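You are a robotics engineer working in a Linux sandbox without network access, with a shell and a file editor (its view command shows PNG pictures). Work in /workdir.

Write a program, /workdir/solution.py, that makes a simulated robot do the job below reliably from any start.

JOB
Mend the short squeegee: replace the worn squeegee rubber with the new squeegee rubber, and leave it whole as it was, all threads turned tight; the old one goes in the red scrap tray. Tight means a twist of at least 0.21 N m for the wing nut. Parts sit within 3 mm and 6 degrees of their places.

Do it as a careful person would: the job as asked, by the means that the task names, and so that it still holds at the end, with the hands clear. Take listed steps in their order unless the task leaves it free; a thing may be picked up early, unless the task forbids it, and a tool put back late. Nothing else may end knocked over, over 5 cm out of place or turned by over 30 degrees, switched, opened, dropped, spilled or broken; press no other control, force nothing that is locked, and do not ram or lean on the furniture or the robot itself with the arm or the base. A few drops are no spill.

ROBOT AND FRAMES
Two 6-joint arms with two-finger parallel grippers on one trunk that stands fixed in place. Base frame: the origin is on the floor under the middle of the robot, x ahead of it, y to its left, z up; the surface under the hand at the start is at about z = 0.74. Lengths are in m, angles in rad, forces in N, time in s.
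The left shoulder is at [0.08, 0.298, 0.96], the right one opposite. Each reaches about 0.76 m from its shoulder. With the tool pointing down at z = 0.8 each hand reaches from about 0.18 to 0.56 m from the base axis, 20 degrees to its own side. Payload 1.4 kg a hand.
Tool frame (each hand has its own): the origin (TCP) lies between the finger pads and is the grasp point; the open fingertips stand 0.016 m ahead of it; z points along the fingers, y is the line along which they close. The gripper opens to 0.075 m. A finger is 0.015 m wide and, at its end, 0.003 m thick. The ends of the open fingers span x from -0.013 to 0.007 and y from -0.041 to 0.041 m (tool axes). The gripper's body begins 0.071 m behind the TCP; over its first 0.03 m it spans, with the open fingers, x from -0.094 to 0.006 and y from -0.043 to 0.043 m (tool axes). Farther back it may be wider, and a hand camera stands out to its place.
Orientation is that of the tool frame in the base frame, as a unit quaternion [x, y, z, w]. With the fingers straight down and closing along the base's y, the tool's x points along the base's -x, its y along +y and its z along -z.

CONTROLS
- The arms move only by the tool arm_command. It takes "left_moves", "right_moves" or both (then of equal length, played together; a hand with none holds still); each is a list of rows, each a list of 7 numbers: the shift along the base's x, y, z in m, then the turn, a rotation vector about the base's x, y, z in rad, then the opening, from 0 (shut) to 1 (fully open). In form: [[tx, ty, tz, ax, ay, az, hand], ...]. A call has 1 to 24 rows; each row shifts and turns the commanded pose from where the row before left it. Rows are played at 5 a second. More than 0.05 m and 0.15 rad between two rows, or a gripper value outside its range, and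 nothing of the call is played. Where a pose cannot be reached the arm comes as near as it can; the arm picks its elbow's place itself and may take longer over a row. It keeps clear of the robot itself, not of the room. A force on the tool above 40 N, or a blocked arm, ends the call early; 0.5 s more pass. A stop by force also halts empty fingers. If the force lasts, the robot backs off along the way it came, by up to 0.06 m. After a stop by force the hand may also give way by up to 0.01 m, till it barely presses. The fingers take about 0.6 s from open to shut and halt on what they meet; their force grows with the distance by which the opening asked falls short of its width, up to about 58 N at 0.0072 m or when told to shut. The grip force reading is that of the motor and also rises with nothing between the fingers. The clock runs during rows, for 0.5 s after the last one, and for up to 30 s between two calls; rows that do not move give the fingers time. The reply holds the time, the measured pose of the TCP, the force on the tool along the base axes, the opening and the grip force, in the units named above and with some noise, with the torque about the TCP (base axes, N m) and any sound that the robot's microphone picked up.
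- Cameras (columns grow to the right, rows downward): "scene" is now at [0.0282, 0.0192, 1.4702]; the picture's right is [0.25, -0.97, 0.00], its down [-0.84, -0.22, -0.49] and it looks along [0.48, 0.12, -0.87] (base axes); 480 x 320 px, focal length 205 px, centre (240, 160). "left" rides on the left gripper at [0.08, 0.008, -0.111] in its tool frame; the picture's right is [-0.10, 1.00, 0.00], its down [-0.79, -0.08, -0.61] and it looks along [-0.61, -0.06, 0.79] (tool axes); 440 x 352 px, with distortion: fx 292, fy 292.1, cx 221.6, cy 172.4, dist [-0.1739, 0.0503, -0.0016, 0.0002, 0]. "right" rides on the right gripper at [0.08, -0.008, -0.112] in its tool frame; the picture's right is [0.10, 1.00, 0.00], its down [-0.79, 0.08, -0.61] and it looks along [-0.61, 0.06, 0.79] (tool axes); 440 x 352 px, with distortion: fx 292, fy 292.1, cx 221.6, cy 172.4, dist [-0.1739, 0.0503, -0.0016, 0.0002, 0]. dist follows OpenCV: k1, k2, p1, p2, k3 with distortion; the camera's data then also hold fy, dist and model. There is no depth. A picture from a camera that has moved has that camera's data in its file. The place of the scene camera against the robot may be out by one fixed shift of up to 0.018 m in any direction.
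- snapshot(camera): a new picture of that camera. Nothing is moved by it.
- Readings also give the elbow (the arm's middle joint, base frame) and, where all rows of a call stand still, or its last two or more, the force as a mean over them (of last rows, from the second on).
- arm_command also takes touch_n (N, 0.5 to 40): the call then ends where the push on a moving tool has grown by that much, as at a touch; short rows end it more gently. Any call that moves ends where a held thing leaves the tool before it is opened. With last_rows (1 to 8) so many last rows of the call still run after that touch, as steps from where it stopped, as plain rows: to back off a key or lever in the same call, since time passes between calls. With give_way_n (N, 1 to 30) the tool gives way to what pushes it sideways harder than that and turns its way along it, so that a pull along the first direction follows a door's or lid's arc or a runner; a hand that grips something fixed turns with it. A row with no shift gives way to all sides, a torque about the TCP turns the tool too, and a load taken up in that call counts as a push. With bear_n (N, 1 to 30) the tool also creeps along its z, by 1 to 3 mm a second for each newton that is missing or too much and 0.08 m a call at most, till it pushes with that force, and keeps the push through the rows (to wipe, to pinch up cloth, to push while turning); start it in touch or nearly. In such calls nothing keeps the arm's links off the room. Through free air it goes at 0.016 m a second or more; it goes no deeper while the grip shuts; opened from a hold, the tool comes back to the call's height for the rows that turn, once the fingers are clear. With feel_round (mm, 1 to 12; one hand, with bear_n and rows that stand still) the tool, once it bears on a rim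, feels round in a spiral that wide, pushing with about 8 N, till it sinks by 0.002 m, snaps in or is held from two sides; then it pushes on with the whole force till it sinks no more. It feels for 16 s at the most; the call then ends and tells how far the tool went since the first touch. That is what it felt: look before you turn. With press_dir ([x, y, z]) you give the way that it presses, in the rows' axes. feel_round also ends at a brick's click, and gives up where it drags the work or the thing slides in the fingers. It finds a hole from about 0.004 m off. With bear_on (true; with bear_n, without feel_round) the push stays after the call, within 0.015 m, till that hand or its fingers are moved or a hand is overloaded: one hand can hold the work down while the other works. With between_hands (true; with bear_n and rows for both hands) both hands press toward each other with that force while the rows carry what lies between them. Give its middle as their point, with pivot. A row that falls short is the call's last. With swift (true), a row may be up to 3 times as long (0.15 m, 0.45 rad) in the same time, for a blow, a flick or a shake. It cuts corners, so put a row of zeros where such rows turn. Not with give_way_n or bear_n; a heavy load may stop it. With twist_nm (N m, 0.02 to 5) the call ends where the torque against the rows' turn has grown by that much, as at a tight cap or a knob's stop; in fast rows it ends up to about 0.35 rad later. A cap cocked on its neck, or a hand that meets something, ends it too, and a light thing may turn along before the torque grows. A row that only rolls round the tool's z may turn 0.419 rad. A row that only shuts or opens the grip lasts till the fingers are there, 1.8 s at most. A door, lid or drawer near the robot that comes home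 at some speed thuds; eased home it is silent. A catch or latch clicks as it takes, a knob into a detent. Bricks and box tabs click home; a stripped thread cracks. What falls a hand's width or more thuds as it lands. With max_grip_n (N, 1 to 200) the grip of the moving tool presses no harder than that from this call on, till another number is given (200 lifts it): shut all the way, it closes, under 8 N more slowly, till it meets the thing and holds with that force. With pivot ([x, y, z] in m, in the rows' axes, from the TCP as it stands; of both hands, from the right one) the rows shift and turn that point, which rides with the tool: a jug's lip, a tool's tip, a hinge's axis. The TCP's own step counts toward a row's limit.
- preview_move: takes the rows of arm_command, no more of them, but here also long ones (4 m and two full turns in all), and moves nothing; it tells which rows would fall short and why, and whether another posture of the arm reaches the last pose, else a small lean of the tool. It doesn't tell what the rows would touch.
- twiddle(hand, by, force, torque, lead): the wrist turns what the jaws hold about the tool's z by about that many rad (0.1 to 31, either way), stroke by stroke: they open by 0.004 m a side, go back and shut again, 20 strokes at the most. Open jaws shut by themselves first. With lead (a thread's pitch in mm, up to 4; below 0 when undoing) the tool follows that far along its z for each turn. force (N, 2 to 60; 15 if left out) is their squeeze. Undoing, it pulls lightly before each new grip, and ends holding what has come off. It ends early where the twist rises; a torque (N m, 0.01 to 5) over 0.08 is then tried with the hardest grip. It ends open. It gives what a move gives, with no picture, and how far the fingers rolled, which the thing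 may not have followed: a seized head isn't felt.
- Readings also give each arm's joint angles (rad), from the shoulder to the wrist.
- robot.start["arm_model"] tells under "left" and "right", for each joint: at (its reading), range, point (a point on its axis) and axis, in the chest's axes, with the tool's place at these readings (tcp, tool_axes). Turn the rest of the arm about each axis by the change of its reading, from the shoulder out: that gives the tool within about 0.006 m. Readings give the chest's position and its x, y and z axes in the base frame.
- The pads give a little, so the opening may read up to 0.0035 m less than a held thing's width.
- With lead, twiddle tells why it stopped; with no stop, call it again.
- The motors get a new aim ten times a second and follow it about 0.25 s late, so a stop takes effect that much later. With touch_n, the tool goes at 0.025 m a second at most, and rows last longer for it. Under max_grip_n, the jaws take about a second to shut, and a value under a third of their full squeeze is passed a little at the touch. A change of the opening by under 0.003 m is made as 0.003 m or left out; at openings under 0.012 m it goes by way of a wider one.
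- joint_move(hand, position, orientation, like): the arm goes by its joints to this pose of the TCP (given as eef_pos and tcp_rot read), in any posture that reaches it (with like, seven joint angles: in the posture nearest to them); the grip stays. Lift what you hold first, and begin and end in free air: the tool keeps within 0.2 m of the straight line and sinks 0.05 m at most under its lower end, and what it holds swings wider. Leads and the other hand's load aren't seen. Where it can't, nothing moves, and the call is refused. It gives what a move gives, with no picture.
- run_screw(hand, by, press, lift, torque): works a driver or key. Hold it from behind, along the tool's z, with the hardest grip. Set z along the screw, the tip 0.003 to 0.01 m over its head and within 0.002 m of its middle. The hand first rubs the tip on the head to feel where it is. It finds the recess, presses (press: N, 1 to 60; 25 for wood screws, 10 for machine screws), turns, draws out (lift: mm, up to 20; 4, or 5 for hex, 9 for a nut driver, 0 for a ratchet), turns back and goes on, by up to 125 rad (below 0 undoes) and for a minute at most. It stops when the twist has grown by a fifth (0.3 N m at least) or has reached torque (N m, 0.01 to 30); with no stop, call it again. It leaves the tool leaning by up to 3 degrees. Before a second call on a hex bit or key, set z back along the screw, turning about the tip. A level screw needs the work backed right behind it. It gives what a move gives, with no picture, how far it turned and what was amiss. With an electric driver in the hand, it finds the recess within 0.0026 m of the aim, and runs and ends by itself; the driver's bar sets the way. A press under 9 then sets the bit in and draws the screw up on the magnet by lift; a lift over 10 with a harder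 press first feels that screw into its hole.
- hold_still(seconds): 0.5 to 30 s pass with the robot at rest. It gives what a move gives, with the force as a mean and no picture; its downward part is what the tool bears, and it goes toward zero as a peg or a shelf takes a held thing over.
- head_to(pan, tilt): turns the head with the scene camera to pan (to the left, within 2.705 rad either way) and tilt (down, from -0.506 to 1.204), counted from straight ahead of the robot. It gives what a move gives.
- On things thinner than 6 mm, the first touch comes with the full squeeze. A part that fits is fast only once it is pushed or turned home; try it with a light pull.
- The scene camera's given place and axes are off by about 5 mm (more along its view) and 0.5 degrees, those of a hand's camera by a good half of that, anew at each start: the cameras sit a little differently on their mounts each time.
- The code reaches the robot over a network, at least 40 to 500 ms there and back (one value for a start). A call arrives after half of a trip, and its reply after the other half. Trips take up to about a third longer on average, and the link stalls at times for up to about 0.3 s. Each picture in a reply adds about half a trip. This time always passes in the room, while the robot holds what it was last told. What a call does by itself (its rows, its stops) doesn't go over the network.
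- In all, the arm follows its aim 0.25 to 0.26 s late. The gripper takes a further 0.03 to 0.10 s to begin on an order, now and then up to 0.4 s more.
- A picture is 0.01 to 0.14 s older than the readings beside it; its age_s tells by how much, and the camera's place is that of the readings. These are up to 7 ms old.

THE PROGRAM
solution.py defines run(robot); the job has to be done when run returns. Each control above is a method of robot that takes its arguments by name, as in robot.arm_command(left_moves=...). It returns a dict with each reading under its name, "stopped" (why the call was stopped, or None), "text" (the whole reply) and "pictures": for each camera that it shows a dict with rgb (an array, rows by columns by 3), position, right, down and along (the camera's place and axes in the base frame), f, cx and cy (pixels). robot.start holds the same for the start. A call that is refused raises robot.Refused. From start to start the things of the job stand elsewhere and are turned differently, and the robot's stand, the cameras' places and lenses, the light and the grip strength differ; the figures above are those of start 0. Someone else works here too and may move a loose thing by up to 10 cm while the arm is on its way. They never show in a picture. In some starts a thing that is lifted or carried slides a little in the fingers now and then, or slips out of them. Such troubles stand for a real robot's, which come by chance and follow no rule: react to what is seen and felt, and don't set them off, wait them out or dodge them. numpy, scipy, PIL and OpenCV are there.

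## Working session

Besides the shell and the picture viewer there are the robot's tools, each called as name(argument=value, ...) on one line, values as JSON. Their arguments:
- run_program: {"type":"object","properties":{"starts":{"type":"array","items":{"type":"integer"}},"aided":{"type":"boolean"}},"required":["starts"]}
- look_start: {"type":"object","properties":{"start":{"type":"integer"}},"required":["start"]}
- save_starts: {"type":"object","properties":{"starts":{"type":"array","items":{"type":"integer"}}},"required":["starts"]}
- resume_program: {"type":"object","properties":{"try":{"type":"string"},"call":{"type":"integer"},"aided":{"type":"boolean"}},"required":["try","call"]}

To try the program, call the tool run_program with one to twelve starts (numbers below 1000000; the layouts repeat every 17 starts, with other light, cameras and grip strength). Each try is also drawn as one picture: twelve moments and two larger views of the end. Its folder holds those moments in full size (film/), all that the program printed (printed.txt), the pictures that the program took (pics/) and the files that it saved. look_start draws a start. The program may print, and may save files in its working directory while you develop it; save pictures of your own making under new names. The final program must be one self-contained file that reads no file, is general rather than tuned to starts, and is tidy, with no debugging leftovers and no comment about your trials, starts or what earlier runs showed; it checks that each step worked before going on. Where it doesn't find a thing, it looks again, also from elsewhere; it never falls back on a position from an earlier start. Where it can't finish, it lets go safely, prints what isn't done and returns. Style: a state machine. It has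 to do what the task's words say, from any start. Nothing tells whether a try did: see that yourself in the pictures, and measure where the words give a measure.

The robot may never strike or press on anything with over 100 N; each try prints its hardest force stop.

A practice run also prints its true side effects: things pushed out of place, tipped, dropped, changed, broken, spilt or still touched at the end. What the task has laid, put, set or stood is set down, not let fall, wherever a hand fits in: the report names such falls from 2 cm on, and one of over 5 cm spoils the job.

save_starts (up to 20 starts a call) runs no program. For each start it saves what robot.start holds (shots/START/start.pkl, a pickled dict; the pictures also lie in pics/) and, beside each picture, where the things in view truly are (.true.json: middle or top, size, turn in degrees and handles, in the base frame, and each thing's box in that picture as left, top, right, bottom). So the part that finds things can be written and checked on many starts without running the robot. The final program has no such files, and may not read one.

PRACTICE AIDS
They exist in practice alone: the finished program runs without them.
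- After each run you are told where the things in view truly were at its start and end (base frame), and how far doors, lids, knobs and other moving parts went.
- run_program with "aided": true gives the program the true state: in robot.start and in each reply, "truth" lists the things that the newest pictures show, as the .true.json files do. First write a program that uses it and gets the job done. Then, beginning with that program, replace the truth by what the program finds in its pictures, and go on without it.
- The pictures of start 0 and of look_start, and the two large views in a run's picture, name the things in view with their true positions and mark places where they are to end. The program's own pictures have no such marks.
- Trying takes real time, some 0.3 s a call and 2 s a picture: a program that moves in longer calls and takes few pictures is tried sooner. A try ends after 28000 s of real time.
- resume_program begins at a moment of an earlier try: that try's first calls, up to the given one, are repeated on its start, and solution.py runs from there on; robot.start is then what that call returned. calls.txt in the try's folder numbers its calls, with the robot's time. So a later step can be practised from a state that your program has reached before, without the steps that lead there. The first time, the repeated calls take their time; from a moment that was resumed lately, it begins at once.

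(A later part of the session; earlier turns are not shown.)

```bash
cd /workdir && cat src/e_cell.py src/f_parts.py
```

```text
# ---------------------------------------------------------------- the workplace

class Cell:
    """The two hands, the board's map, and looking."""

    def __init__(self, robot):
        self.robot = robot
        self.hands = [Hand(robot, "left"), Hand(robot, "right")]
        self.board = Board()

    def other(self, hand):
        return self.hands[hand is self.hands[0]]

    def park(self, hand):
        """Takes a hand up and aside."""
        p = apply(twist(hand.errors[9:15]) @ hand.work, (0.24, 0.36 * hand.sign, BOARD_TOP + 0.19))
        self.rise(hand, 0.065)
        hand.unread = np.zeros(6)
        hand.move((*p, yaw_of(hand.work), 0), trim=np.zeros(6), pace=0.045, spin=0.2)
        hand.parked = True

    def find_squeegee_from_afar(self):
        """Sets the work frame roughly, from the head's camera."""
        for head in (None, (0.0, 1.0), (0.35, 0.95), (-0.35, 0.95), (0.0, 0.7)):
            if head:
                self.robot.head_to(pan=head[0], tilt=head[1])
            view = View(self.robot.snapshot(camera="scene")["pictures"]["scene"])
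            view.T = frame((0, 0, -BOARD_TOP)) @ view.read
            ground = np.stack(np.meshgrid(np.linspace(0.2, 0.65, 40), np.linspace(-0.4, 0.4, 60), 0), -1).reshape(-1, 3)
            uv = view.pixels(ground)
            ground, (u, v) = ground[view.inside(uv)], uv[view.inside(uv)].round().astype(int).T
            bright = view.lightness[v, u] > np.percentile(view.lightness[v, u], 60) - 0.3
            warm = view.warmth[v, u] > np.percentile(view.warmth[v, u][bright], 10) + 0.2
            if (bright & warm).sum() < 50:
                continue
            view.tone = view.tone_at(ground[bright & warm])
            T, fit = find_pattern([view], BAR_TOP, (0.42, 0.0), 0.35, np.arange(-45, 46, 3) * DEG, SQUEEGEE_PATTERN, 0.003)
            print(f"head camera: squeegee at {T[:2, 3].round(3)}, fit {fit:.2f}")
            if fit > 0.3:
                for hand in self.hands:
                    hand.work = inv(frame((0, 0, BOARD_TOP - BAR_TOP)) @ T)
                    hand.take_pose()
                return
        raise Trouble("the squeegee was not found")

    def rebase(self, origin, scale=1.0):
        self.board.rebase(origin, scale)
        for hand in self.hands:
            hand.work = inv(origin) @ hand.work
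            hand.learn(3)
            hand.take_pose()

    def centre_on_bar(self):
        """Ties the work frame and its scale to the clamp bar as it lies on the studs."""
        rough, _ = find_pattern(self.board.views, BAR_TOP, (0, 0), 0.04, np.arange(-8, 8.1) * DEG, SQUEEGEE_PATTERN, 0.001)
        rough[2, 3] = 0

        def place(x):
            return rough @ flat_frame(x[0], x[1], 0, x[2]) @ np.diag([1 + x[3]] * 3 + [1]) @ frame((0, 0, BAR_TOP - BAR_HALF[2]))

        shots = [(v, darkness(v), box_shape(v, BAR_HALF), v.hidden) for v in self.board.views
                 if v.inside(v.pixels([(0, -0.03, BAR_TOP), (0, 0.03, BAR_TOP)])).any()]
        x, share = fit_outline(shots, place, (0.004, 0.004, 0.03, 0.03), (8, 6, 4, 2, 2))
        print(f"bar: off by {(place(x)[:2, 3] * 1000).round(1)} mm, {x[2] / DEG:.2f} degrees, scale {x[3] * 100:.2f} %, share {share:.2f}")
        if share < 0.4:
            raise Trouble("the clamp bar was not made out")
        self.rebase(rough @ flat_frame(x[0], x[1], 0, x[2]), 1 + x[3])

    def finger_mask(self, hand, view):
        T, mask = hand.tool_in(view), np.zeros((view.h, view.w), np.uint8)
        for s in (-1, 1):
            for (z0, back0, thick0), (z1, back1, thick1) in (((0.001, -0.007, 0.004), (-0.02, -0.025, 0.008)),
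                                                             ((-0.02, -0.025, 0.008), (-0.07, -0.07, 0.03))):
                P = [(x, s * (hand.width / 2 + y), z) for z, back, thick in ((z0, back0, thick0), (z1, back1, thick1))
                     for x in (back, 0.007) for y in (-0.0005, thick)]
                cv2.fillConvexPoly(mask, cv2.convexHull(view.pixels(apply(T, P)).round().astype(np.int32)), 1)
        mask[int(view.pixels(apply(T, (0.007, 0, -0.058)))[1]):] = 1
        return cv2.dilate(mask, disk(2))

    def within_reach(self, hand, pose):
        """The pose, drawn toward the shoulder as far as needed."""
        pose = np.array(pose, float)
        for _ in range(20):
            if hand.margin(pose) > 0.05:
                break
            pose[:2] += 0.015 * unit((hand.shoulder() - pose[:3])[:2])
        return pose

    def survey(self):
        """Maps the board with both hands' cameras, and learns the arms' errors on the way."""
        front = np.stack(np.meshgrid(np.linspace(-0.14, -0.05, 20), np.linspace(-0.3, 0.3, 60), 0), -1).reshape(-1, 3)
        first = max(self.hands, key=lambda h: h.margin((-0.06, 0, 0.15, 0, 0)))
        for hand in (first, self.other(first)):
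            s, calibrated, hand.parked = hand.sign, False, False
            for k, (x, y, z, yaw) in enumerate([(-0.07, 0.03, 0.15, 0), (-0.07, 0.1, 0.14, -40), (-0.03, 0.06, 0.11, -90),
                                                (-0.05, 0.2, 0.12, -80), (-0.07, 0.24, 0.13, 0), (-0.01, 0.14, 0.08, 30),
                                                (-0.085, 0.08, 0.07, 0), (-0.085, 0.0, 0.07, -90)]):
                hand.move(self.within_reach(hand, (x, s * y, z, s * yaw * DEG, 0)), rest=1)
                view = hand.picture()
                if hand.tone is None:
                    view.tone = hand.tone = view.tone_at(front)
                if k >= 6 and not calibrated:
                    calibrated = hand.calibrate_camera(view)
                view.hidden = self.finger_mask(hand, view)
                if not self.board.views:
                    T, fit = find_pattern([view], BAR_TOP, (0, 0), 0.07, np.arange(-12, 12.1, 1) * DEG, SQUEEGEE_PATTERN, 0.001)
                    print(f"hand camera: squeegee at {T[:2, 3].round(3)}, fit {fit:.2f}")
                    if fit < 0.3:
                        continue
                    view.T = inv(frame((0, 0, -BAR_TOP)) @ T) @ view.T
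                    view.mark_wood(0.006)
                elif not self.board.locate(view, 0.06 if len(hand.sights) < 3 else 0.025):
                    print("survey: picture not placed", hand.side, k)
                    continue
                self.board.views.append(view)
                hand.sights.append((view, hand.q))
                self.board.adjust(3 if len(self.board.views) < 5 else 0)
                if len(self.board.views) == 3:
                    self.centre_on_bar()
                hand.learn(3)
            if not calibrated or len(hand.sights) < 5:
                raise Trouble(f"the {hand.side} hand could not find its bearings")
            if hand is first:
                self.park(hand)
        self.board.adjust(4)
        self.centre_on_bar()

    def look(self, hand):
        """A picture. It is sure where the board told its camera's pose; else that rests on the readings."""
        view = hand.picture()
        guess = view.T
        for reach in (0.008, 0.02):
            view.T = guess
            if self.board.locate(view, reach) and np.linalg.norm(gap(view.T, guess) * np.repeat([1, 0.2], 3)) < 0.015:
                view.sure = True
                break
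        else:
            view.T = guess
        view.hidden = self.finger_mask(hand, view)
        view.tool = hand.tool_in(view)
        hand.unread = gap(view.tool, hand.believed())
        return view

    def check(self, hand, why):
        """Raises Trouble where a move ended early or the load has left the fingers."""
        part = hand.load
        if part and why:
            hand.jaws(0)
        if part and hand.width < 0.002:
            hand.load = None
            part.T = flat_frame(*(hand.where() @ part.held)[:2, 3], 0, yaw_of(hand.where() @ part.held))
            part.lost = True
            raise Trouble(f"the {part.name} slipped out of the fingers")
        if why:
            raise Trouble(f"the {hand.side} arm was stopped: {why}")

    def rise(self, hand, height):
        """Goes straight up; a load goes in short steps, so that it draws off the studs freely."""
        if hand.load:
            while hand.pose[2] < height - 1e-6:
                self.check(hand, hand.correct(hand.shifted(z=min(0.007, height - hand.pose[2])), (0.8, 0.8, 0.5)))
        elif hand.pose[2] < height - 0.002:
            self.check(hand, hand.move(np.r_[hand.pose[:2], height, hand.pose[3:]], trim=hand.trim / 2, pace=0.008))

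    def travel(self, hand, pose, opening=None):
        """Goes up, across and down to pose, with the other hand out of the way."""
        other = self.other(hand)
        if not other.parked:
            self.park(other)
        hand.parked = False
        height = CARRY_HEIGHT + GRIP_HEIGHT if hand.load else 0.065
        self.rise(hand, height)
        hand.opening = hand.opening if opening is None else opening
        hand.unread = np.zeros(6)
        above = np.r_[pose[:2], max(height, pose[2]), pose[3:]]
        trim = np.r_[0, 0, np.clip(hand.trim[2] / 2, 0, 0.004), 0, 0, 0]
        pace, spin = (0.015, 0.14) if hand.load else (0.03, 0.25)
        self.check(hand, hand.move(above, trim=trim, pace=pace, spin=spin, rest=1))
        if pose[2] < height - 1e-6:
            self.check(hand, hand.move(pose, pace=0.006, rest=1))

    def lower(self, hand, pose):
        """Goes down to pose in short steps, or until the hand stops following. Returns how far above pose it is."""
        while hand.pose[2] > pose[2] + 1e-6:
            self.check(hand, hand.correct(np.r_[pose[:2], max(pose[2], hand.pose[2] - 0.003), pose[3:]], (0.5, 0.5, 0)))
            if hand.miss()[2] < -0.0035:
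                break
        return hand.where()[2, 3] - pose[2]
# ---------------------------------------------------------------- the parts

class Grip:
    """How a hand holds a part: at which point of it, how turned against it, and how leaning."""

    def __init__(self, hand, point, angle, lean, cost):
        self.hand, self.point, self.angle, self.lean, self.cost = hand, point, angle, lean, cost

    def pose(self, T, above=0.0):
        p = apply(T, self.point) + (0, 0, above)
        return np.r_[p, self.hand.bearing(p) + wrap(yaw_of(T) + self.angle - self.hand.bearing(p)), self.lean]


class Slab:
    """The clamp bar, a rubber or the tray. Its frame T lies on its underside, midway between its holes."""
    LYING = np.array([0.004, 0.006, 0.004, 0.06, 0.1, 0.05])
    NUDGED = np.array([0.003, 0.003, 1e-5, 1e-4, 1e-4, 0.03])
    IN_HAND = np.array([0.001, 0.004, 0.003, 0.06, 0.02, 0.01])

    def __init__(self, name, colour, half, hole_x=0.0, z=0.0):
        self.name, self.colour, self.half = name, colour, half
        self.width, self.height = 2 * half[0], 2 * half[2]
        self.opening = self.width + 0.016
        self.middle = frame((-hole_x, 0, half[2]))
        self.T = frame((0, 0, z))
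        self.lost = False
        self.held = self.seen = None

    def grips(self, hand):
        """Across its width and a little toward the camera, which then sees both ends."""
        return [Grip(hand, (self.middle[0, 3], side * offset, GRIP_HEIGHT), -side * np.pi / 2, lean * DEG, cost)
                for side in (-1, 1) for offset, lean, cost in ((0.018, 10, 0), (0.018, 17, 0.01), (0.03, 17, 0.02), (0.03, 24, 0.03))]

    def cover(self, view):
        return view.cover(self.T @ self.middle, -self.half - 0.001, self.half + 0.001)

    def shade(self, view):
        """An image that is high on this part."""
        if self.colour == "dark":
            return darkness(view)
        return 200 * {"green": view.greenness, "red": -view.greenness, "orange": view.greenness + view.warmth / 2}[self.colour]

    def fit(self, views, T, spread, reaches=(10, 8, 6, 4, 2, 2)):
        """The frame near T at which the outline fits the pictures, and the share of it that was found."""
        shots = [(v, self.shade(v), box_shape(v, self.half), v.hidden) for v in views]
        x, share = fit_outline(shots, lambda y: T @ twist(y) @ self.middle, spread, reaches)
        return T @ twist(x), share

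    def seek(self, views, z, reach, swing):
        """The rough frame of the part at the height z, within reach and swing of where it was, and its fit."""
        pattern, top, fit = slab_pattern(self.colour, self.half), self.T @ self.middle, 0.0
        for far, wide, step, notch in ((reach, swing, 0.002, 3 * DEG), (0.006, 3 * DEG, 0.001, DEG)):
            yaws = yaw_of(top) + np.arange(-wide, wide + 1e-6, notch)
            top, fit = find_pattern(views, z + self.height, top[:2, 3], far, yaws, pattern, step)
        return top @ frame((0, 0, -self.half[2])) @ inv(self.middle), fit

    def turned(self, T):
        return T @ self.middle @ flat_frame(0, 0, 0, np.pi) @ inv(self.middle)

    def spot(self, views, reach=0.14):
        """Finds the part in the pictures. Tells whether it did."""
        near, fit = self.seek(views, self.T[2, 3], 0.012, 6 * DEG)
        found = []
        if fit > 0.4 and not self.lost:
            T, share = self.fit(views, self.T, self.LYING)
            found += [(T, share + 0.05), self.fit(views, near, self.LYING, (20, 14, 10, 6, 4, 2, 2))]
        if not found or max(share for _, share in found) < 0.6 or self.seek(views, self.T[2, 3], reach, np.pi / 2)[1] > fit + 0.1:
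            for z in (0.0, 0.008, 0.016, 0.03):
                rough, fit = self.seek(views, z, reach, np.pi / 2)
                if fit > 0.4:
                    found.append(self.fit(views, rough, self.LYING * 2, (20, 14, 10, 6, 4, 2, 2)))
        T, share = max(found, key=lambda f: f[1], default=(None, 0))
        if share < 0.45:
            return False
        if self.middle[0, 3] and (self.lost or apart(T, self.T) > 0.02):
            T = min((T, self.turned(T)), key=lambda F: self.light_in_holes(views, F))
        self.T, self.lost = T, False
        return True

    def light_in_holes(self, views, T):
        holes = apply(T, [(0, s * STUD_Y, self.height - 0.001) for s in (-1, 1)])
        return sum(sample(cv2.erode(v.lightness, disk(2)), v.pixels(holes)[None]).sum() for v in views)

    def take(self, view):
        """Notes how the part sits in the fingers that have just shut on it."""
        floor = min((0.0, 0.008, PLATE_TOP, RUBBER_TOP), key=lambda z: abs(z - self.T[2, 3]))
        if tilt_of(self.T) < 2 * DEG and abs(floor - self.T[2, 3]) < 0.002:
            self.T, _ = self.fit([view], flat_frame(*self.T[:2, 3], floor, yaw_of(self.T)), self.NUDGED)
        else:
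            self.T, _ = self.fit([view], self.T, self.LYING)
        self.held = inv(view.tool) @ self.T
        self.seen = inv(view.tool) @ self.fit([view], self.T, self.IN_HAND)[0]

    def follow(self, view):
        """Looks whether the part has slid in the fingers, and allows for it. Tells whether its seat is known."""
        guess = view.tool @ self.seen
        T, share = self.fit([view], guess, self.IN_HAND)
        for y in (-0.014, -0.007, 0.007, 0.014):
            for pitch in (-0.12, 0, 0.12):
                other, more = self.fit([view], guess @ twist(np.array([0, y, 0, pitch, 0, 0])), self.IN_HAND * 2)
                if more > share + 0.04:
                    T, share = other, more
        if share > 0.45 and apart(T, guess) > 0.0015:
            print(f"the {self.name} has slid in the fingers by {apart(T, guess) * 1000:.1f} mm")
            self.held, self.seen = self.held @ inv(guess) @ T, inv(view.tool) @ T
        self.T = view.tool @ self.held
        return share > 0.45


class Nut:
    """A wing nut. Its frame T lies under its hub, with x along the wings."""
    EDGES = nut_edges()
    name, width, height, opening = "wing nut", 0.0125, 0.019, 0.03

    def __init__(self, end):
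        self.end = end
        self.T = flat_frame(0, end * STUD_Y, BAR_TOP, np.pi / 2)
        self.lost = False
        self.held = self.twin = None

    def grips(self, hand):
        """By the hub, with the wings between the fingers."""
        return [Grip(hand, (0, 0, GRIP_HEIGHT), angle, lean * DEG, cost) for angle in (0, np.pi) for lean, cost in ((10, 0), (16, 0.01))]

    def cover(self, view):
        return view.cover(self.T, (-0.016, -0.007, 0), (0.016, 0.007, self.height))

    def match(self, views, T, reach, swing, rise=0.0):
        return match_edges([(v, self.EDGES) for v in views], T, (*np.broadcast_to(reach, 2), rise, 0, 0, swing),
                           (0.001, 0.001, 0.001, 1, 1, 0.15))

    def hubs(self, view, z, reach):
        """The likeliest places of a hub that stands at the height z, away from the studs and the other nut."""
        steps = np.arange(-reach, reach, 0.001)
        P = np.stack(np.meshgrid(self.T[0, 3] + steps, self.T[1, 3] + steps, z), -1).reshape(-1, 3)
        free = view.inside(view.pixels(P), 12) & (np.linalg.norm(P[:, :2] - self.twin.T[:2, 3], axis=1) > 0.014)
        for s in (-1, 1):
            free &= np.linalg.norm(P[:, :2] - view.hit(view.pixels([(0, s * STUD_Y, STUD_TOP)]), z + HUB_TOP)[:, :2], axis=1) > 0.005
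        frames, fit = np.tile(np.eye(4), (free.sum(), 1, 1)), np.zeros(len(P), np.float32)
        frames[:, :3, 3] = P[free]
        fit[free] = np.concatenate([[]] + [edge_fit(view, self.EDGES[:44:2], frames[k:k + 4000]) for k in range(0, len(frames), 4000)])
        peaks = np.flatnonzero((fit == cv2.dilate(fit.reshape(len(steps), -1), disk(5)).ravel()) & (fit > 0.25))
        return P[peaks[np.argsort(-fit[peaks])][:8]]

    def spot(self, views, reach=0.14):
        """Finds the nut in the pictures: where it was, on its stud, or upright somewhere near."""
        on_stud = flat_frame(0, self.end * STUD_Y, THREAD_START, yaw_of(self.T))
        T, fit = self.match(views, self.T, 0.004, np.pi / 2)
        if self.lost or fit < 0.3:
            found = [self.match(views, on_stud, 0.003, np.pi / 2)]
            found += [self.match(views, flat_frame(*p, yaw_of(self.T)), 0.001, np.pi / 2)
                      for z in (-0.009, 0.0, PLATE_TOP, RUBBER_TOP, BAR_TOP) for p in self.hubs(views[-1], z, reach)]
            T, fit = max(found, key=lambda f: f[1])
            if fit < 0.36:
                return False
        self.T, self.lost = T, False
        return True

    def take(self, view):
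        self.T, _ = self.match([view], self.T, 0.003, 0.3)
        self.held = inv(view.tool) @ self.T

    def follow(self, view):
        """Tells whether the nut still sits in the fingers as it was taken."""
        self.T = view.tool @ self.held
        T, fit = self.match([view], self.T, (0.004, 0.001), 0.15)
        return fit > 0.2 and np.linalg.norm(gap(T, self.T)[:3]) < 0.0009


class Holder:
    """The squeegee's holder; it has a little play between its cleats."""

    def __init__(self):
        self.T = np.eye(4)

    def stud(self, end, z=0.0):
        return self.T @ frame((0, end * STUD_Y, z))

    def spot(self, view, ends, foot):
        """Finds the studs that show from the height foot up. Tells whether it did."""
        edges = np.vstack([stud_edges(apply(inv(self.stud(end)), view.eye), foot) + (0, end * STUD_Y, 0, 0, 0, 0) for end in ends])
        T, fit = match_edges([(view, edges)], self.T, (0.003, 0.003, 0, 0, 0, 0.02 * (len(ends) > 1)), (0.0005, 0.0005, 1, 1, 1, 0.01))
        print(f"studs {ends}: {(T[:2, 3] * 1000).round(2)} {yaw_of(T) / DEG:.2f} fit {fit:.2f}")
        if fit > 0.2:
            self.T = T
        return fit > 0.2
```

```bash
cd /workdir && cat src/g_job.py; cat devlib.py
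```

```text
# ---------------------------------------------------------------- handling

class Handling(Cell):
    """Finding, taking, carrying and setting down parts, and turning nuts."""
    FEELERS = np.array([(0, 0), (0, 0), (0, 0), (0, 1), (0, -1), (1, 0), (-1, 0), (0, 2), (0, -2)]) * 0.001

    def __init__(self, robot):
        super().__init__(robot)
        self.holder = Holder()
        self.bar = Slab("clamp bar", "dark", BAR_HALF, 0.0, RUBBER_TOP)
        self.old = Slab("worn rubber", "orange", RUBBER_HALF, RUBBER_HOLE_X, PLATE_TOP)
        self.new = Slab("new rubber", "green", RUBBER_HALF, RUBBER_HOLE_X)
        self.tray = Slab("scrap tray", "red", TRAY_HALF)
        self.nuts = [Nut(1), Nut(-1)]
        self.nuts[0].twin, self.nuts[1].twin = self.nuts[::-1]

    # -- finding

    def find(self, part, holding=None):
        """Looks for a part from more and more places round where it was last seen."""
        grid = [np.array([x, y]) for x in (-0.17, -0.08, 0.02) for y in np.arange(-0.3, 0.31, 0.1)]
        for place in [part.T[:2, 3]] + sorted(grid, key=lambda p: np.linalg.norm(p - part.T[:2, 3]))[:12]:
            if holding:
                hand, pose = holding, np.r_[place, holding.pose[2:]]
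            else:
                hand = min(self.hands, key=lambda h: np.linalg.norm(place - h.shoulder()[:2]) + 0.04 * h.parked)
                pose = np.r_[min(place[0], 0.05), place[1], 0.1, hand.bearing(place), LEAN]
            self.travel(hand, self.within_reach(hand, pose), None if holding else FULL_OPEN)
            if part.spot([self.look_past_load(hand)], 0.14 + np.linalg.norm(place - part.T[:2, 3])):
                return
        raise Trouble(f"the {part.name} was not found")

    def look_past_load(self, hand):
        view = self.look(hand)
        if hand.load:
            hand.load.T = view.tool @ hand.load.held
            view.hidden = view.hidden | hand.load.cover(view)
        return view

    def free_places(self, part):
        """Frames on the bare board before the squeegee, clear of the other parts, the handiest first."""
        def spine(thing, T):
            return apply(T, [(0, 0, 0)]) if isinstance(thing, Nut) else apply(T @ thing.middle, np.outer(np.linspace(-1, 1, 9), thing.half * (0, 1, 0)))

        others = [p for p in (self.bar, self.old, self.new, self.tray, *self.nuts) if p is not part]
        if isinstance(part, Nut):
            wish, places = (-0.075, 0.06 * part.end), [frame((x, y, 0)) for x in (-0.075, -0.125) for y in np.arange(-0.18, 0.19, 0.03)]
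        else:
            wish, places = (-0.13, 0.0), [frame((x - part.middle[0, 3], y, 0)) for x in (-0.13, -0.08) for y in np.arange(-0.24, 0.25, 0.04)]
        clear = [T for T in places
                 if all(np.linalg.norm(spine(part, T)[:, None, :2] - spine(p, p.T)[:, :2], axis=-1).min() > (part.opening + p.opening) / 2 + 0.008
                        for p in others)]
        return sorted(clear, key=lambda T: np.linalg.norm(T[:2, 3] - wish))

    # -- taking

    def goal_for(self, grip, part, goal):
        """A nut may face any way at its goal: it is turned to suit the wrist."""
        if isinstance(part, Nut):
            return flat_frame(*goal[:3, 3], grip.hand.bearing(goal[:3, 3]) - grip.angle)
        return goal

    def plan(self, part, T, goal):
        """The best grip for bringing the part from T to goal, or None."""
        def ease(grip):
            ends = (T, self.goal_for(grip, part, goal))
            poses = [grip.pose(F, up) for F in ends for up in (0, max(0.0, CARRY_HEIGHT - F[2, 3]))]
            return min(0.14, *(grip.hand.margin(p) for p in poses))

        grips = [(grip, ease(grip)) for hand in self.hands for grip in part.grips(hand)]
        grips = [(grip, spare - grip.cost - 0.015 * grip.hand.parked) for grip, spare in grips if spare > 0.0]
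        return max(grips, key=lambda g: g[1], default=(None,))[0]

    def close_in(self, grip, part):
        """Brings the open fingers round the part, looking on the way. Tells whether the part stayed where it was."""
        hand, tolerance = grip.hand, np.array([0.002, 0.002, 0.0014])
        self.travel(hand, grip.pose(part.T, part.height + 0.018), part.opening)
        for k, above in enumerate((part.height + 0.003, 0, 0, 0, 0, 0)):
            before, view = part.T, self.look(hand)
            if not part.spot([view]):
                self.find(part)
                return False
            pose = grip.pose(part.T, above)
            off = gap(hand.frame_of(pose), view.tool)
            if apart(part.T, before) > 0.008:
                print(f"the {part.name} is {apart(part.T, before) * 1000:.0f} mm from where it was")
                return False
            if k > 1 and (abs(off[:3]) < tolerance * (1 + (k - 2) / 4)).all():
                return True
            self.check(hand, hand.correct(pose))
        raise Trouble(f"the fingers did not get round the {part.name}")

    def pick(self, part, goal):
        """Takes the part with a hand that can bring it to goal, and lifts it. Returns that hand."""
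        for hand in self.hands:
            if hand.load is part:
                return hand
        for _ in range(6):
            if part.lost:
                self.find(part)
            grip = self.plan(part, part.T, goal)
            if grip is None:
                self.hand_over(part, goal)
            elif self.close_in(grip, part):
                break
        else:
            raise Trouble(f"the {part.name} could not be taken")
        hand = grip.hand
        self.check(hand, hand.jaws(0))
        if not -0.0035 < hand.width - part.width < 0.0015:
            raise Trouble(f"the grip missed the {part.name}")
        part.take(self.look(hand))
        hand.load = part
        self.keep_place(hand)
        self.rise(hand, CARRY_HEIGHT + GRIP_HEIGHT)
        return hand

    def keep_place(self, hand):
        """Makes the place where the tool has come to rest its commanded one, with no push to either side."""
        hand.pose[:3] = hand.where()[:3, 3]
        hand.trim[:3] = -hand.unread[:3]

    def hand_over(self, part, goal):
        """Brings a part to a place from which the other hand can take it on to goal."""
        for place in self.free_places(part):
            if self.plan(part, part.T, place) and self.plan(part, place, goal):
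                return self.set_down(self.pick(part, place), place)
        raise Trouble(f"the {part.name} is out of reach")

    # -- placing

    def pose_for(self, hand, goal, z=None):
        """The hand's pose that puts its load at goal, or over it at the height z."""
        part = hand.load
        goal = flat_frame(*goal[:2, 3], goal[2, 3] if z is None else z, yaw_of(goal))
        if isinstance(part, Nut):
            goal = flat_frame(*goal[:3, 3], hand.bearing(goal[:3, 3]) - yaw_of(inv(part.held)))
        return pose_of(goal @ inv(part.held), hand.bearing(goal[:3, 3]))

    def let_go(self, hand):
        part, hand.load = hand.load, None
        part.T = level(hand.where() @ part.held)
        self.keep_place(hand)
        self.check(hand, hand.jaws(hand.width + 0.011))
        self.check(hand, hand.move(hand.shifted(z=0.012), pace=0.003, rest=1))
        return part

    def set_down(self, hand, goal):
        """Carries the load to goal, lowers it until it rests, and lets go."""
        part = hand.load
        self.travel(hand, self.pose_for(hand, goal, goal[2, 3] + 0.025))
        known = part.follow(self.look(hand))
        self.check(hand, hand.correct(self.pose_for(hand, goal, goal[2, 3] + 0.012)))
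        self.check(hand, hand.correct(self.pose_for(hand, goal, goal[2, 3] + (0.005 if known else 0.011))))
        self.lower(hand, self.pose_for(hand, goal, goal[2, 3] - 0.0015))
        self.let_go(hand)
        part.T = flat_frame(*part.T[:2, 3], goal[2, 3], yaw_of(part.T))
        if not part.spot([self.look(hand)]):
            part.lost = True

    def set_aside(self, part):
        holding = [hand for hand in self.hands if hand.load is part]
        for place in self.free_places(part):
            if holding[0].margin(self.pose_for(holding[0], place)) > 0.02 if holding else part.lost or self.plan(part, part.T, place):
                return self.set_down(self.pick(part, place), place)
        raise Trouble(f"there is no free place for the {part.name}")

    def put_on_studs(self, part, end, seat):
        """Lowers a part over the stud at that end, or over both for 0, until it rests at the height seat."""
        hand = self.pick(part, self.holder.stud(end, seat))
        foot = BAR_TOP if end else seat
        for aside in (-0.055, -0.07, -0.045):
            self.travel(hand, self.pose_for(hand, self.holder.stud(end) @ frame((aside * (0.4 if end else 1), 0, 0)), CARRY_HEIGHT))
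            view = self.look_past_load(hand)
            if view.sure and self.holder.spot(view, (end,) if end else (-1, 1), foot):
                break
        else:
            raise Trouble("the studs were not made out")
        self.travel(hand, self.pose_for(hand, self.holder.stud(end), CARRY_HEIGHT))
        for feeler in self.FEELERS:
            goal = self.holder.stud(end) @ frame((*feeler, 0))
            self.check(hand, hand.move(self.pose_for(hand, goal, STUD_TOP + 0.014), pace=0.004))
            self.check(hand, hand.move(self.pose_for(hand, goal, STUD_TOP + 0.007), pace=0.004, rest=2))
            if not part.follow(self.look(hand)):
                self.set_aside(part)
                raise Trouble(f"the {part.name} had shifted in the fingers and was set down")
            for z in (STUD_TOP + 0.004, STUD_TOP + 0.0015, STUD_TOP - 0.003):
                self.check(hand, hand.correct(self.pose_for(hand, goal, z), (0.8, 0.8, 0.8)))
                part.T = self.look(hand).tool @ part.held
                print("over studs", (gap(part.T, goal) * np.repeat([1000, 1 / DEG], 3)).round(2), hand.force)
            if part.T[2, 3] < STUD_TOP - 0.0015 or self.lower(hand, self.pose_for(hand, goal, STUD_TOP - 0.005)) < 0.003:
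                break
            hand.trim += hand.miss() * (0.7, 0.7, 0, 0, 0, 0.7)
        else:
            raise Trouble(f"the {part.name} does not go onto the studs")
        hand.pose[:2] -= feeler
        short = self.lower(hand, self.pose_for(hand, self.holder.stud(end), seat - 0.0015))
        print("short of seat", short, hand.force)
        if short > 0.006:
            raise Trouble(f"the {part.name} sticks on the studs")
        self.let_go(hand)
        part.T = flat_frame(*self.holder.stud(end)[:2, 3], seat, yaw_of(part.T))
        return hand

    # -- turning nuts

    def turning_hand(self, nut):
        def ease(hand):
            p = self.holder.stud(nut.end, THREAD_START)[:3, 3]
            return min(0.14, *(hand.margin(np.r_[p, hand.bearing(p) + a, LEAN]) for a in (-np.pi / 2, 0, np.pi / 2))) - 0.015 * hand.parked

        return max(self.hands, key=ease)

    def nut_pose(self, hand, nut, angle, above=0.0):
        """The hand's pose at the nut on its stud, turned by angle from the middle of the wrist's range."""
        x, y, z = nut.T[:3, 3]
        return np.array([x, y, max(z + 0.004, BAR_TOP + 0.0055) + above, hand.bearing(nut.T[:3, 3]) + angle, LEAN])

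    def gauge(self, hand, nut, sense):
        """Measures how high a nut sits on its stud and how its wings stand, from two sides.

        Ends where the next stroke in that sense begins. Returns the wrist's friction on the way."""
        self.travel_short(hand, self.nut_pose(hand, nut, sense * np.pi / 3, 0.018))
        views, drag = [self.look(hand)], []
        for angle in (0, -np.pi / 6, -np.pi / 3):
            self.check(hand, hand.move(self.nut_pose(hand, nut, sense * angle, 0.018), rest=2))
            drag.append(hand.twisting())
        views.append(self.look(hand))
        T = flat_frame(*self.holder.stud(nut.end)[:2, 3], (BAR_TOP + THREAD_START) / 2, yaw_of(nut.T))
        T, fit = nut.match(views, T, 0.003, np.pi / 2, 0.004)
        print(f"nut {nut.end}: {(T[:3, 3] * 1000).round(2)} {yaw_of(T) / DEG:.0f} fit {fit:.2f}")
        if fit < 0.22:
            raise Trouble("the wing nut was not seen on its stud")
        nut.T = T
        return np.mean(drag)

    def travel_short(self, hand, pose):
        """Goes to a pose above a nut, directly where the hand is at that nut already."""
        if hand.parked or np.linalg.norm(hand.pose[:2] - pose[:2]) > 0.008:
            return self.travel(hand, pose, SWING_OPEN)
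        self.check(hand, hand.jaws(SWING_OPEN))
        self.check(hand, hand.move(np.r_[pose[:3], hand.pose[3:]], pace=0.006))
        self.check(hand, hand.move(pose, spin=0.3, rest=1))

    def strokes(self, hand, nut, sense, count, drag=0.0):
        """Turns a nut by half turns, loose for sense 1 and tight for -1. Tells whether it became tight."""
        begin = np.clip(wrap(sense * (yaw_of(nut.T) - hand.bearing(nut.T[:3, 3])) + 0.2, np.pi) - 0.2, -np.pi / 2, np.pi / 2)
        self.check(hand, hand.move(self.nut_pose(hand, nut, sense * begin, 0.018), spin=0.3))
        self.check(hand, hand.move(self.nut_pose(hand, nut, sense * begin, 0.008), pace=0.004, rest=1))
        self.look(hand)
        self.check(hand, hand.correct(self.nut_pose(hand, nut, sense * begin)))
        for k in range(count):
            pose = self.nut_pose(hand, nut, sense * begin)
            if k:
                self.check(hand, hand.jaws(SWING_OPEN))
                self.check(hand, hand.move(pose, trim=trim, spin=0.35, rest=1))
            first = hand.miss()[:3]
            for _ in range(4):
                if (abs(hand.miss()[:3]) < (0.0018, 0.0018, 0.0013)).all():
                    break
                self.check(hand, hand.correct(pose))
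            trim = hand.trim
            print("stroke", k, (first * 1000).round(1), (hand.miss()[:3] * 1000).round(1), _, end=" ")
            self.check(hand, hand.jaws(0))
            if not -0.0035 < hand.width - nut.width < 0.0015:
                raise Trouble("the grip missed the hub of the wing nut")
            left = np.pi / 2 - begin
            while left > 1e-6:
                spare = TIGHT - (hand.twisting() - drag) if left < np.pi / 2 - begin else TIGHT / 2
                if sense < 0 and spare < 0:
                    print("tight", hand.twisting(), drag)
                    return True
                step = left if sense > 0 else min(left, np.clip(0.9 * spare / NUT_STIFFNESS + 2 * DEG, 4 * DEG, 35 * DEG))
                self.swing(hand, nut, sense * step)
                left -= step
            print("w", hand.width, "F", hand.force, "tw %.2f" % hand.twisting())
            begin = -np.pi / 2
        return False

    def swing(self, hand, nut, angle):
        """Turns the gripped nut about its stud, and follows its thread."""
        arm, climb = hand.where()[:3, 3] - nut.T[:3, 3], angle * PITCH / (2 * np.pi)
        poses = [hand.pose + np.r_[(turn((0, 0, s * angle)) - np.eye(3)) @ arm + (0, 0, s * climb * (1 if angle > 0 else 2)), s * angle, 0]
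                 for s in np.linspace(0, 1, int(abs(angle) / 0.7) + 2)[1:]]
        self.check(hand, hand.move(*poses, spin=0.33 if angle > 0 else 0.14, rest=1 if angle > 0 else 2))
        nut.T = flat_frame(*nut.T[:2, 3], np.clip(nut.T[2, 3] + climb, BAR_TOP, THREAD_START), hand.pose[3])


# ---------------------------------------------------------------- the job

class Job(Handling):
    """The state machine. Each state does one step, checks it, and names the next state."""
    STEPS = {"survey_bench": "find the squeegee and the parts", "unscrew_nut": "unscrew the wing nuts",
             "remove_nut": "take the wing nuts off", "remove_bar": "take the clamp bar off",
             "scrap_old": "put the worn rubber in the scrap tray", "fit_new": "fit the new rubber",
             "fit_bar": "put the clamp bar back", "fit_nut": "put the wing nuts back",
             "tighten_nut": "tighten the wing nuts", "inspect": "check the mended squeegee"}
    TRIES = 6

    def __init__(self, robot):
        super().__init__(robot)
        self.state, self.nut = "survey_bench", self.nuts[0]
        self.failures = {}

    def run(self):
        while self.state in self.STEPS:
            self.step()
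        self.finish()

    def step(self):
        try:
            self.state = getattr(self, self.state)()
        except (Trouble, self.robot.Refused) as trouble:
            print(f"{self.STEPS[self.state]}: {trouble}")
            key = self.state, self.nut.end
            self.failures[key] = self.failures.get(key, 0) + 1
            self.recover()
            if self.failures[key] >= self.TRIES:
                names = list(self.STEPS)
                print("not done: " + "; ".join(self.STEPS[name] for name in names[names.index(self.state):]))
                self.state = "given_up"

    def recover(self):
        """Frees a hand that has no load from whatever it grips, and takes it up."""
        for hand in self.hands:
            if not hand.parked:
                hand.take_pose()
                if not hand.load and hand.opening < 0.01:
                    hand.jaws(min(FULL_OPEN, max(hand.width + 0.012, 0.03)))
                hand.move(hand.shifted(z=max(0.0, CARRY_HEIGHT + GRIP_HEIGHT - hand.pose[2])), pace=0.004)

    def finish(self):
        for hand in self.hands:
            try:
                if hand.load:
                    self.set_aside(hand.load)
                if not hand.parked:
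                    self.park(hand)
            except (Trouble, self.robot.Refused) as trouble:
                print(f"clearing the {hand.side} hand: {trouble}")
        if self.state == "done":
            print("done: the new rubber is clamped, both wing nuts are tight, and the worn rubber is in the scrap tray")

    def survey_bench(self):
        self.board = Board()
        for hand in self.hands:
            hand.forget()
        self.find_squeegee_from_afar()
        self.survey()
        for part in (self.new, self.tray):
            part.lost = True
            if not part.spot(self.board.views, 0.36):
                self.find(part)
            print(part.name, (part.T[:3, 3] * 1000).round(1), yaw_of(part.T) / DEG)
        return "unscrew_nut"

    def unscrew_nut(self):
        nut = self.nut
        hand = self.turning_hand(nut)
        self.gauge(hand, nut, 1)
        for _ in range(5):
            before = nut.T[2, 3]
            count = max(0, int(np.ceil((THREAD_START - before) / PITCH * 2))) + 3
            self.strokes(hand, nut, 1, count)
            self.gauge(hand, nut, 1)
            if THREAD_START - 0.001 < nut.T[2, 3] < before + (count - 1) * PITCH / 2 - 0.0003:
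                return "remove_nut"
        raise Trouble("the wing nut does not come free")

    def remove_nut(self):
        self.set_aside(self.nut)
        if self.nut is self.nuts[0]:
            self.nut = self.nuts[1]
            return "unscrew_nut"
        return "remove_bar"

    def remove_bar(self):
        self.set_aside(self.bar)
        return "scrap_old"

    def place_in_tray(self):
        T = level(self.tray.T) @ frame((-self.old.middle[0, 3], 0, 0))
        T[2, 3] = TRAY_FLOOR
        return min((T, self.old.turned(T)), key=lambda F: abs(wrap(yaw_of(F) - yaw_of(self.old.T))))

    def in_tray(self):
        corners = apply(inv(level(self.tray.T)) @ self.old.T @ self.old.middle, [RUBBER_HALF * (a, b, 1) for a in (-1, 1) for b in (-1, 1)])
        return not self.old.lost and (abs(corners[:, :2]) < TRAY_HALF[:2]).all() and corners[:, 2].max() < 2 * TRAY_HALF[2]

    def scrap_old(self):
        hand = self.pick(self.old, self.place_in_tray())
        for _ in range(4):
            before = self.tray.T
            self.travel(hand, self.within_reach(hand, self.pose_for(hand, self.place_in_tray(), CARRY_HEIGHT)))
            if not self.tray.spot([self.look_past_load(hand)]):
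                self.find(self.tray, hand)
            elif apart(self.tray.T, before) < 0.008:
                break
        if hand.margin(self.pose_for(hand, self.place_in_tray())) < 0:
            self.set_aside(self.old)
            raise Trouble("the scrap tray is out of reach with this grip")
        self.set_down(hand, self.place_in_tray())
        if not self.in_tray():
            raise Trouble("the worn rubber does not lie in the scrap tray")
        return "fit_new"

    def fit_slab(self, part, seat):
        hand = self.put_on_studs(part, 0, seat)
        seen = part.spot([self.look(hand)], 0.03)
        print(part.name, seen, (gap(part.T, self.holder.stud(0, seat)) * np.repeat([1000, 1 / DEG], 3)).round(2))
        if not seen or (abs(gap(part.T, self.holder.stud(0, seat))[:3]) > (0.003, 0.005, 0.004)).any():
            raise Trouble(f"the {part.name} does not lie on its seat")

    def fit_new(self):
        self.fit_slab(self.new, PLATE_TOP)
        return "fit_bar"

    def fit_bar(self):
        self.fit_slab(self.bar, RUBBER_TOP)
        self.nut = self.nuts[1]
        return "fit_nut"

    def fit_nut(self):
        self.put_on_studs(self.nut, self.nut.end, THREAD_START)
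        return "tighten_nut"

    def tighten_nut(self):
        nut = self.nut
        hand = self.turning_hand(nut)
        drag = self.gauge(hand, nut, -1)
        for _ in range(6):
            tight = self.strokes(hand, nut, -1, 8, drag)
            self.gauge(hand, nut, -1)
            if tight and nut.T[2, 3] > BAR_TOP + 0.001:
                self.strokes(hand, nut, 1, 4)
                raise Trouble("the wing nut binds before it is down")
            if tight:
                self.nut = self.nuts[0]
                return "fit_nut" if nut is self.nuts[1] else "inspect"
        raise Trouble("the wing nut does not become tight")

    def inspect(self):
        return "done"


def run(robot):
    Job(robot).run()
import sys, pickle, time, traceback, builtins, os, glob
sys.path.insert(0,'/workdir')
import numpy as np
np.set_printoptions(suppress=True,linewidth=170,precision=2)
import core
from core import *
_f=open('dev.txt','w')
SPY=[None]
def log(*a,end='\n'):
    _f.write((f'[{SPY[0].n}] ' if SPY[0] and log.fresh else '')+' '.join(str(x) for x in a)+end); _f.flush(); log.fresh=end=='\n'
log.fresh=True
core.print=log
class Spy:
    def __init__(s,robot): s._r=robot; s.start=robot.start; s.Refused=robot.Refused; s.n=0; s.truth=None; s.clock=0; SPY[0]=s; s.pics=0
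    def __getattr__(s,name):
        f=getattr(s._r,name)
        def g(**kw):
            r=f(**kw); s.n+=1
            if r.get('truth'): s.truth=r['truth']
            if r.get('pictures'): s.pics+=1
            s.clock=r.get('clock',s.clock)
            if r.get('stopped'): log('STOP',r['stopped'],r['text'][:200].replace('\n',' '))
            for k in r:
                if 'sound' in k or 'heard' in k: log('SOUND',r[k])
            return r
        return g
U=np.repeat([1e3,1/DEG],3)
def PP(T): return np.r_[T[:3,3]*1e3,turn_of(T[:3,:3])/DEG]
def things(robot,*names):
    return [(t['name'][:9],[round(x*1000) for x in t['centre']],round(t['yaw']),t['tilt']) for t in (robot.truth or []) if 'centre' in t and any(n in t['name'] for n in names)]
def attach(job,robot):
    job.robot=robot
    for h in job.hands: h.robot=robot
def slim(v):
    import copy
    v=copy.copy(v); v.log=v.warmth=v.greenness=v.lightness=v.tensor=None; return v
def fat(v):
    v.log = np.log(v.rgb.astype(np.float32) + 8); soft = cv2.GaussianBlur(v.log, (0, 0), 0.8)
    v.warmth = soft[..., 0] - soft[..., 2]; v.greenness = soft[..., 1] - (soft[..., 0] + soft[..., 2]) / 2; v.lightness = soft.mean(2); return v
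def save(job,name):
    r=job.robot; job.calls=r.n; attach(job,None)
    views=job.board.views; sights=[h.sights for h in job.hands]
    if len(glob.glob('s_*.pkl')): 
        job.board.views=[]
        for h in job.hands: h.sights=[]
    pickle.dump(job,open(name,'wb')); attach(job,r); job.board.views=views
    for h,s in zip(job.hands,sights): h.sights=s
def load(path,robot):
    job=pickle.load(open(path,'rb')); attach(job,robot); robot.n=job.calls; return job
VIEWS=[]
_look=Cell.look
def look(self,hand):
    v=_look(self,hand); VIEWS.append((self.robot.n,getattr(self,'state',''),hand.side,slim(v)))
    log('   look',hand.side[0],'' if v.sure else 'UNSURE',v.tool[:3,3]*1e3,'miss',hand.miss()*U,'F',hand.force,'w',hand.width,things(self.robot,*WATCH.get(self.state,('nut',))) if self.robot.truth else '')
    return v
WATCH={'remove_bar':('bar','holder'),'scrap_old':('worn','holder','tray'),'fit_new':('new','holder'),'fit_bar':('bar','new','holder')}
Cell.look=look
def drive(robot,path=None,until=None):
    robot=Spy(robot); t=time.time()
    try:
        job=load(path,robot) if path else Job(robot)
        while job.state in job.STEPS and job.state!=until:
            log('=== STATE',job.state,job.nut.end,'clock',robot.clock,'pics',robot.pics,'real %.0f'%(time.time()-t))
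            job.step()
            save(job,f's_{robot.n}.pkl')
        if job.state!=until: job.finish()
        log('=== END',job.state,'clock',robot.clock,'pics',robot.pics,'real %.0f'%(time.time()-t),job.failures)
        print(job.state,job.failures)
    except Exception: log(traceback.format_exc()); print('EXC')
    pickle.dump(VIEWS,open('views.pkl','wb'))
```

```bash
cd /workdir && ls runs/016_start0 runs/016_start9 | head -60; ls runs/016_start9/pics | head -80; cat runs/016_start9/dev.txt | cut -c1-200 | head -40; cat mont.py; cat zoom.py
```

```text
runs/016_start0:
calls.txt
dev.txt
film
film.png
pics
printed.txt
s_127.pkl
s_150.pkl
s_243.pkl
s_266.pkl
s_292.pkl
s_399.pkl
s_43.pkl
s_452.pkl
s_463.pkl
s_474.pkl
s_485.pkl
s_496.pkl
solution.py
views.pkl

runs/016_start9:
calls.txt
dev.txt
film
film.png
pics
printed.txt
s_117.pkl
s_136.pkl
s_35.pkl
s_54.pkl
s_79.pkl
s_98.pkl
solution.py
views.pkl
000_left.json
000_left.png
000_right.json
000_right.png
000_scene.json
000_scene.png
001_scene.json
001_scene.png
003_left.json
003_left.png
005_left.json
005_left.png
008_left.json
008_left.png
010_left.json
010_left.png
013_left.json
013_left.png
015_left.json
015_left.png
017_left.json
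017_left.png
020_left.json
020_left.png
023_right.json
023_right.png
026_right.json
026_right.png
028_right.json
028_right.png
031_right.json
031_right.png
033_right.json
033_right.png
036_right.json
036_right.png
038_right.json
038_right.png
041_right.json
041_right.png
043_scene.json
043_scene.png
045_left.json
045_left.png
047_left.json
047_left.png
049_left.json
049_left.png
052_left.json
052_left.png
054_left.json
054_left.png
056_left.json
056_left.png
058_left.json
058_left.png
060_left.json
060_left.png
064_scene.json
064_scene.png
066_scene.json
066_scene.png
068_scene.json
068_scene.png
070_scene.json
070_scene.png
072_left.json
072_left.png
074_left.json
074_left.png
076_left.json
076_left.png
078_left.json
078_left.png
081_left.json
081_left.png
083_left.json
083_left.png
085_left.json
085_left.png
[0] === STATE survey_bench 1 clock 0 pics 0 real 0
[1] head camera: squeegee at [0.49 0.07], fit 0.57
[3] hand camera: squeegee at [-0.01  0.01], fit 0.63
[7] bar: off by [ 30.2 -10.6] mm, 0.40 degrees, scale 4.81 %, share 0.80
[34] find the squeegee and the parts: the right hand could not find its bearings
[35] === STATE survey_bench 1 clock 46.2 pics 17 real 44
[36] head camera: squeegee at [ 0.68 -0.03], fit 0.30
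[38] hand camera: squeegee at [-0.08 -0.05], fit -0.02
[40] hand camera: squeegee at [-0.08 -0.05], fit -0.02
[42] hand camera: squeegee at [-0.08 -0.05], fit -0.02
[44] hand camera: squeegee at [-0.08 -0.05], fit -0.02
[46] hand camera: squeegee at [-0.08 -0.05], fit -0.02
[48] hand camera: squeegee at [-0.08 -0.05], fit -0.02
[50] hand camera: squeegee at [-0.08 -0.05], fit -0.02
[52] hand camera: squeegee at [-0.08 -0.05], fit -0.02
[52] find the squeegee and the parts: the left hand could not find its bearings
[54] === STATE survey_bench 1 clock 57.6 pics 26 real 56
[55] head camera: squeegee at [ 0.68 -0.03], fit 0.28
[57] head camera: squeegee at [ 0.68 -0.03], fit 0.27
[59] head camera: squeegee at [ 0.68 -0.04], fit 0.24
[61] head camera: squeegee at [ 0.68 -0.02], fit 0.32
[63] hand camera: squeegee at [-0.08 -0.05], fit -0.02
[65] hand camera: squeegee at [-0.08 -0.05], fit -0.02
[67] hand camera: squeegee at [-0.08 -0.05], fit -0.02
[69] hand camera: squeegee at [-0.08 -0.05], fit -0.02
[71] hand camera: squeegee at [-0.08 -0.05], fit -0.02
[73] hand camera: squeegee at [-0.08 -0.05], fit -0.02
[75] hand camera: squeegee at [-0.08 -0.05], fit -0.02
[77] hand camera: squeegee at [-0.08 -0.05], fit -0.02
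[77] find the squeegee and the parts: the left hand could not find its bearings
[79] === STATE survey_bench 1 clock 72.6 pics 38 real 73
[80] head camera: squeegee at [ 0.68 -0.02], fit 0.31
[82] hand camera: squeegee at [-0.08 -0.05], fit -0.02
[84] hand camera: squeegee at [-0.08 -0.05], fit -0.02
[86] hand camera: squeegee at [-0.08 -0.05], fit -0.02
[88] hand camera: squeegee at [-0.08 -0.05], fit -0.02
[90] hand camera: squeegee at [-0.08 -0.05], fit -0.02
[92] hand camera: squeegee at [-0.08 -0.05], fit -0.02
[94] hand camera: squeegee at [-0.08 -0.05], fit -0.02
[96] hand camera: squeegee at [-0.08 -0.05], fit -0.02
import sys
from PIL import Image, ImageDraw
def mont(files,out,cols=3,sc=1.5,crop=None):
    ims=[Image.open(f).convert('RGB') for f in files]
    if crop: ims=[i.crop(crop) for i in ims]
    w=int(max(i.width for i in ims)*sc); h=int(max(i.height for i in ims)*sc)
    rows=(len(ims)+cols-1)//cols
    W=Image.new('RGB',(w*cols,h*rows))
    for k,(i,f) in enumerate(zip(ims,files)):
        i=i.resize((int(i.width*sc),int(i.height*sc)),Image.BICUBIC)
        ImageDraw.Draw(i).text((3,3),f.split('/')[-1],fill=(255,0,255))
        W.paste(i,(w*(k%cols),h*(k//cols)))
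    W.save(out)
if __name__=='__main__':
    out=sys.argv[1]; cols=int(sys.argv[2]); sc=float(sys.argv[3]); fs=sys.argv[4:]; crop=None
    if fs[0].startswith('crop='): crop=tuple(int(x) for x in fs[0][5:].split(',')); fs=fs[1:]
    mont(fs,out,cols,sc,crop)
import sys,pickle,numpy as np,cv2
from core import *
def crop(v,P,r=50,k=3,marks=None):
    u,w=v.pixels([P])[0]
    M=np.array([[k,0,k*(r-u)],[0,k,k*(r-w)]],float)
    im=cv2.warpAffine(v.rgb,M,(2*r*k,2*r*k),flags=cv2.INTER_CUBIC)
    if marks is not None:
        for p in marks: cv2.circle(im,tuple((M@np.r_[p,1]).round().astype(int).tolist()),0,(255,0,255),-1)
    return im
def sheet(ims,cols,out='my/m1.png'):
    ims=list(ims)
    while len(ims)%cols: ims.append(ims[0]*0)
    cv2.imwrite(out,np.vstack([np.hstack(ims[i:i+cols]) for i in range(0,len(ims),cols)])[...,::-1])
```

```bash
cd /workdir && P=runs/016_start9/pics; python mont.py my/m1.png 4 0.9 $P/0{03,05,08,10,13,15,17,20}_left.png $P/0{23,26,28,31,33,36,38,41}_right.png
```

```text
(no output)
```

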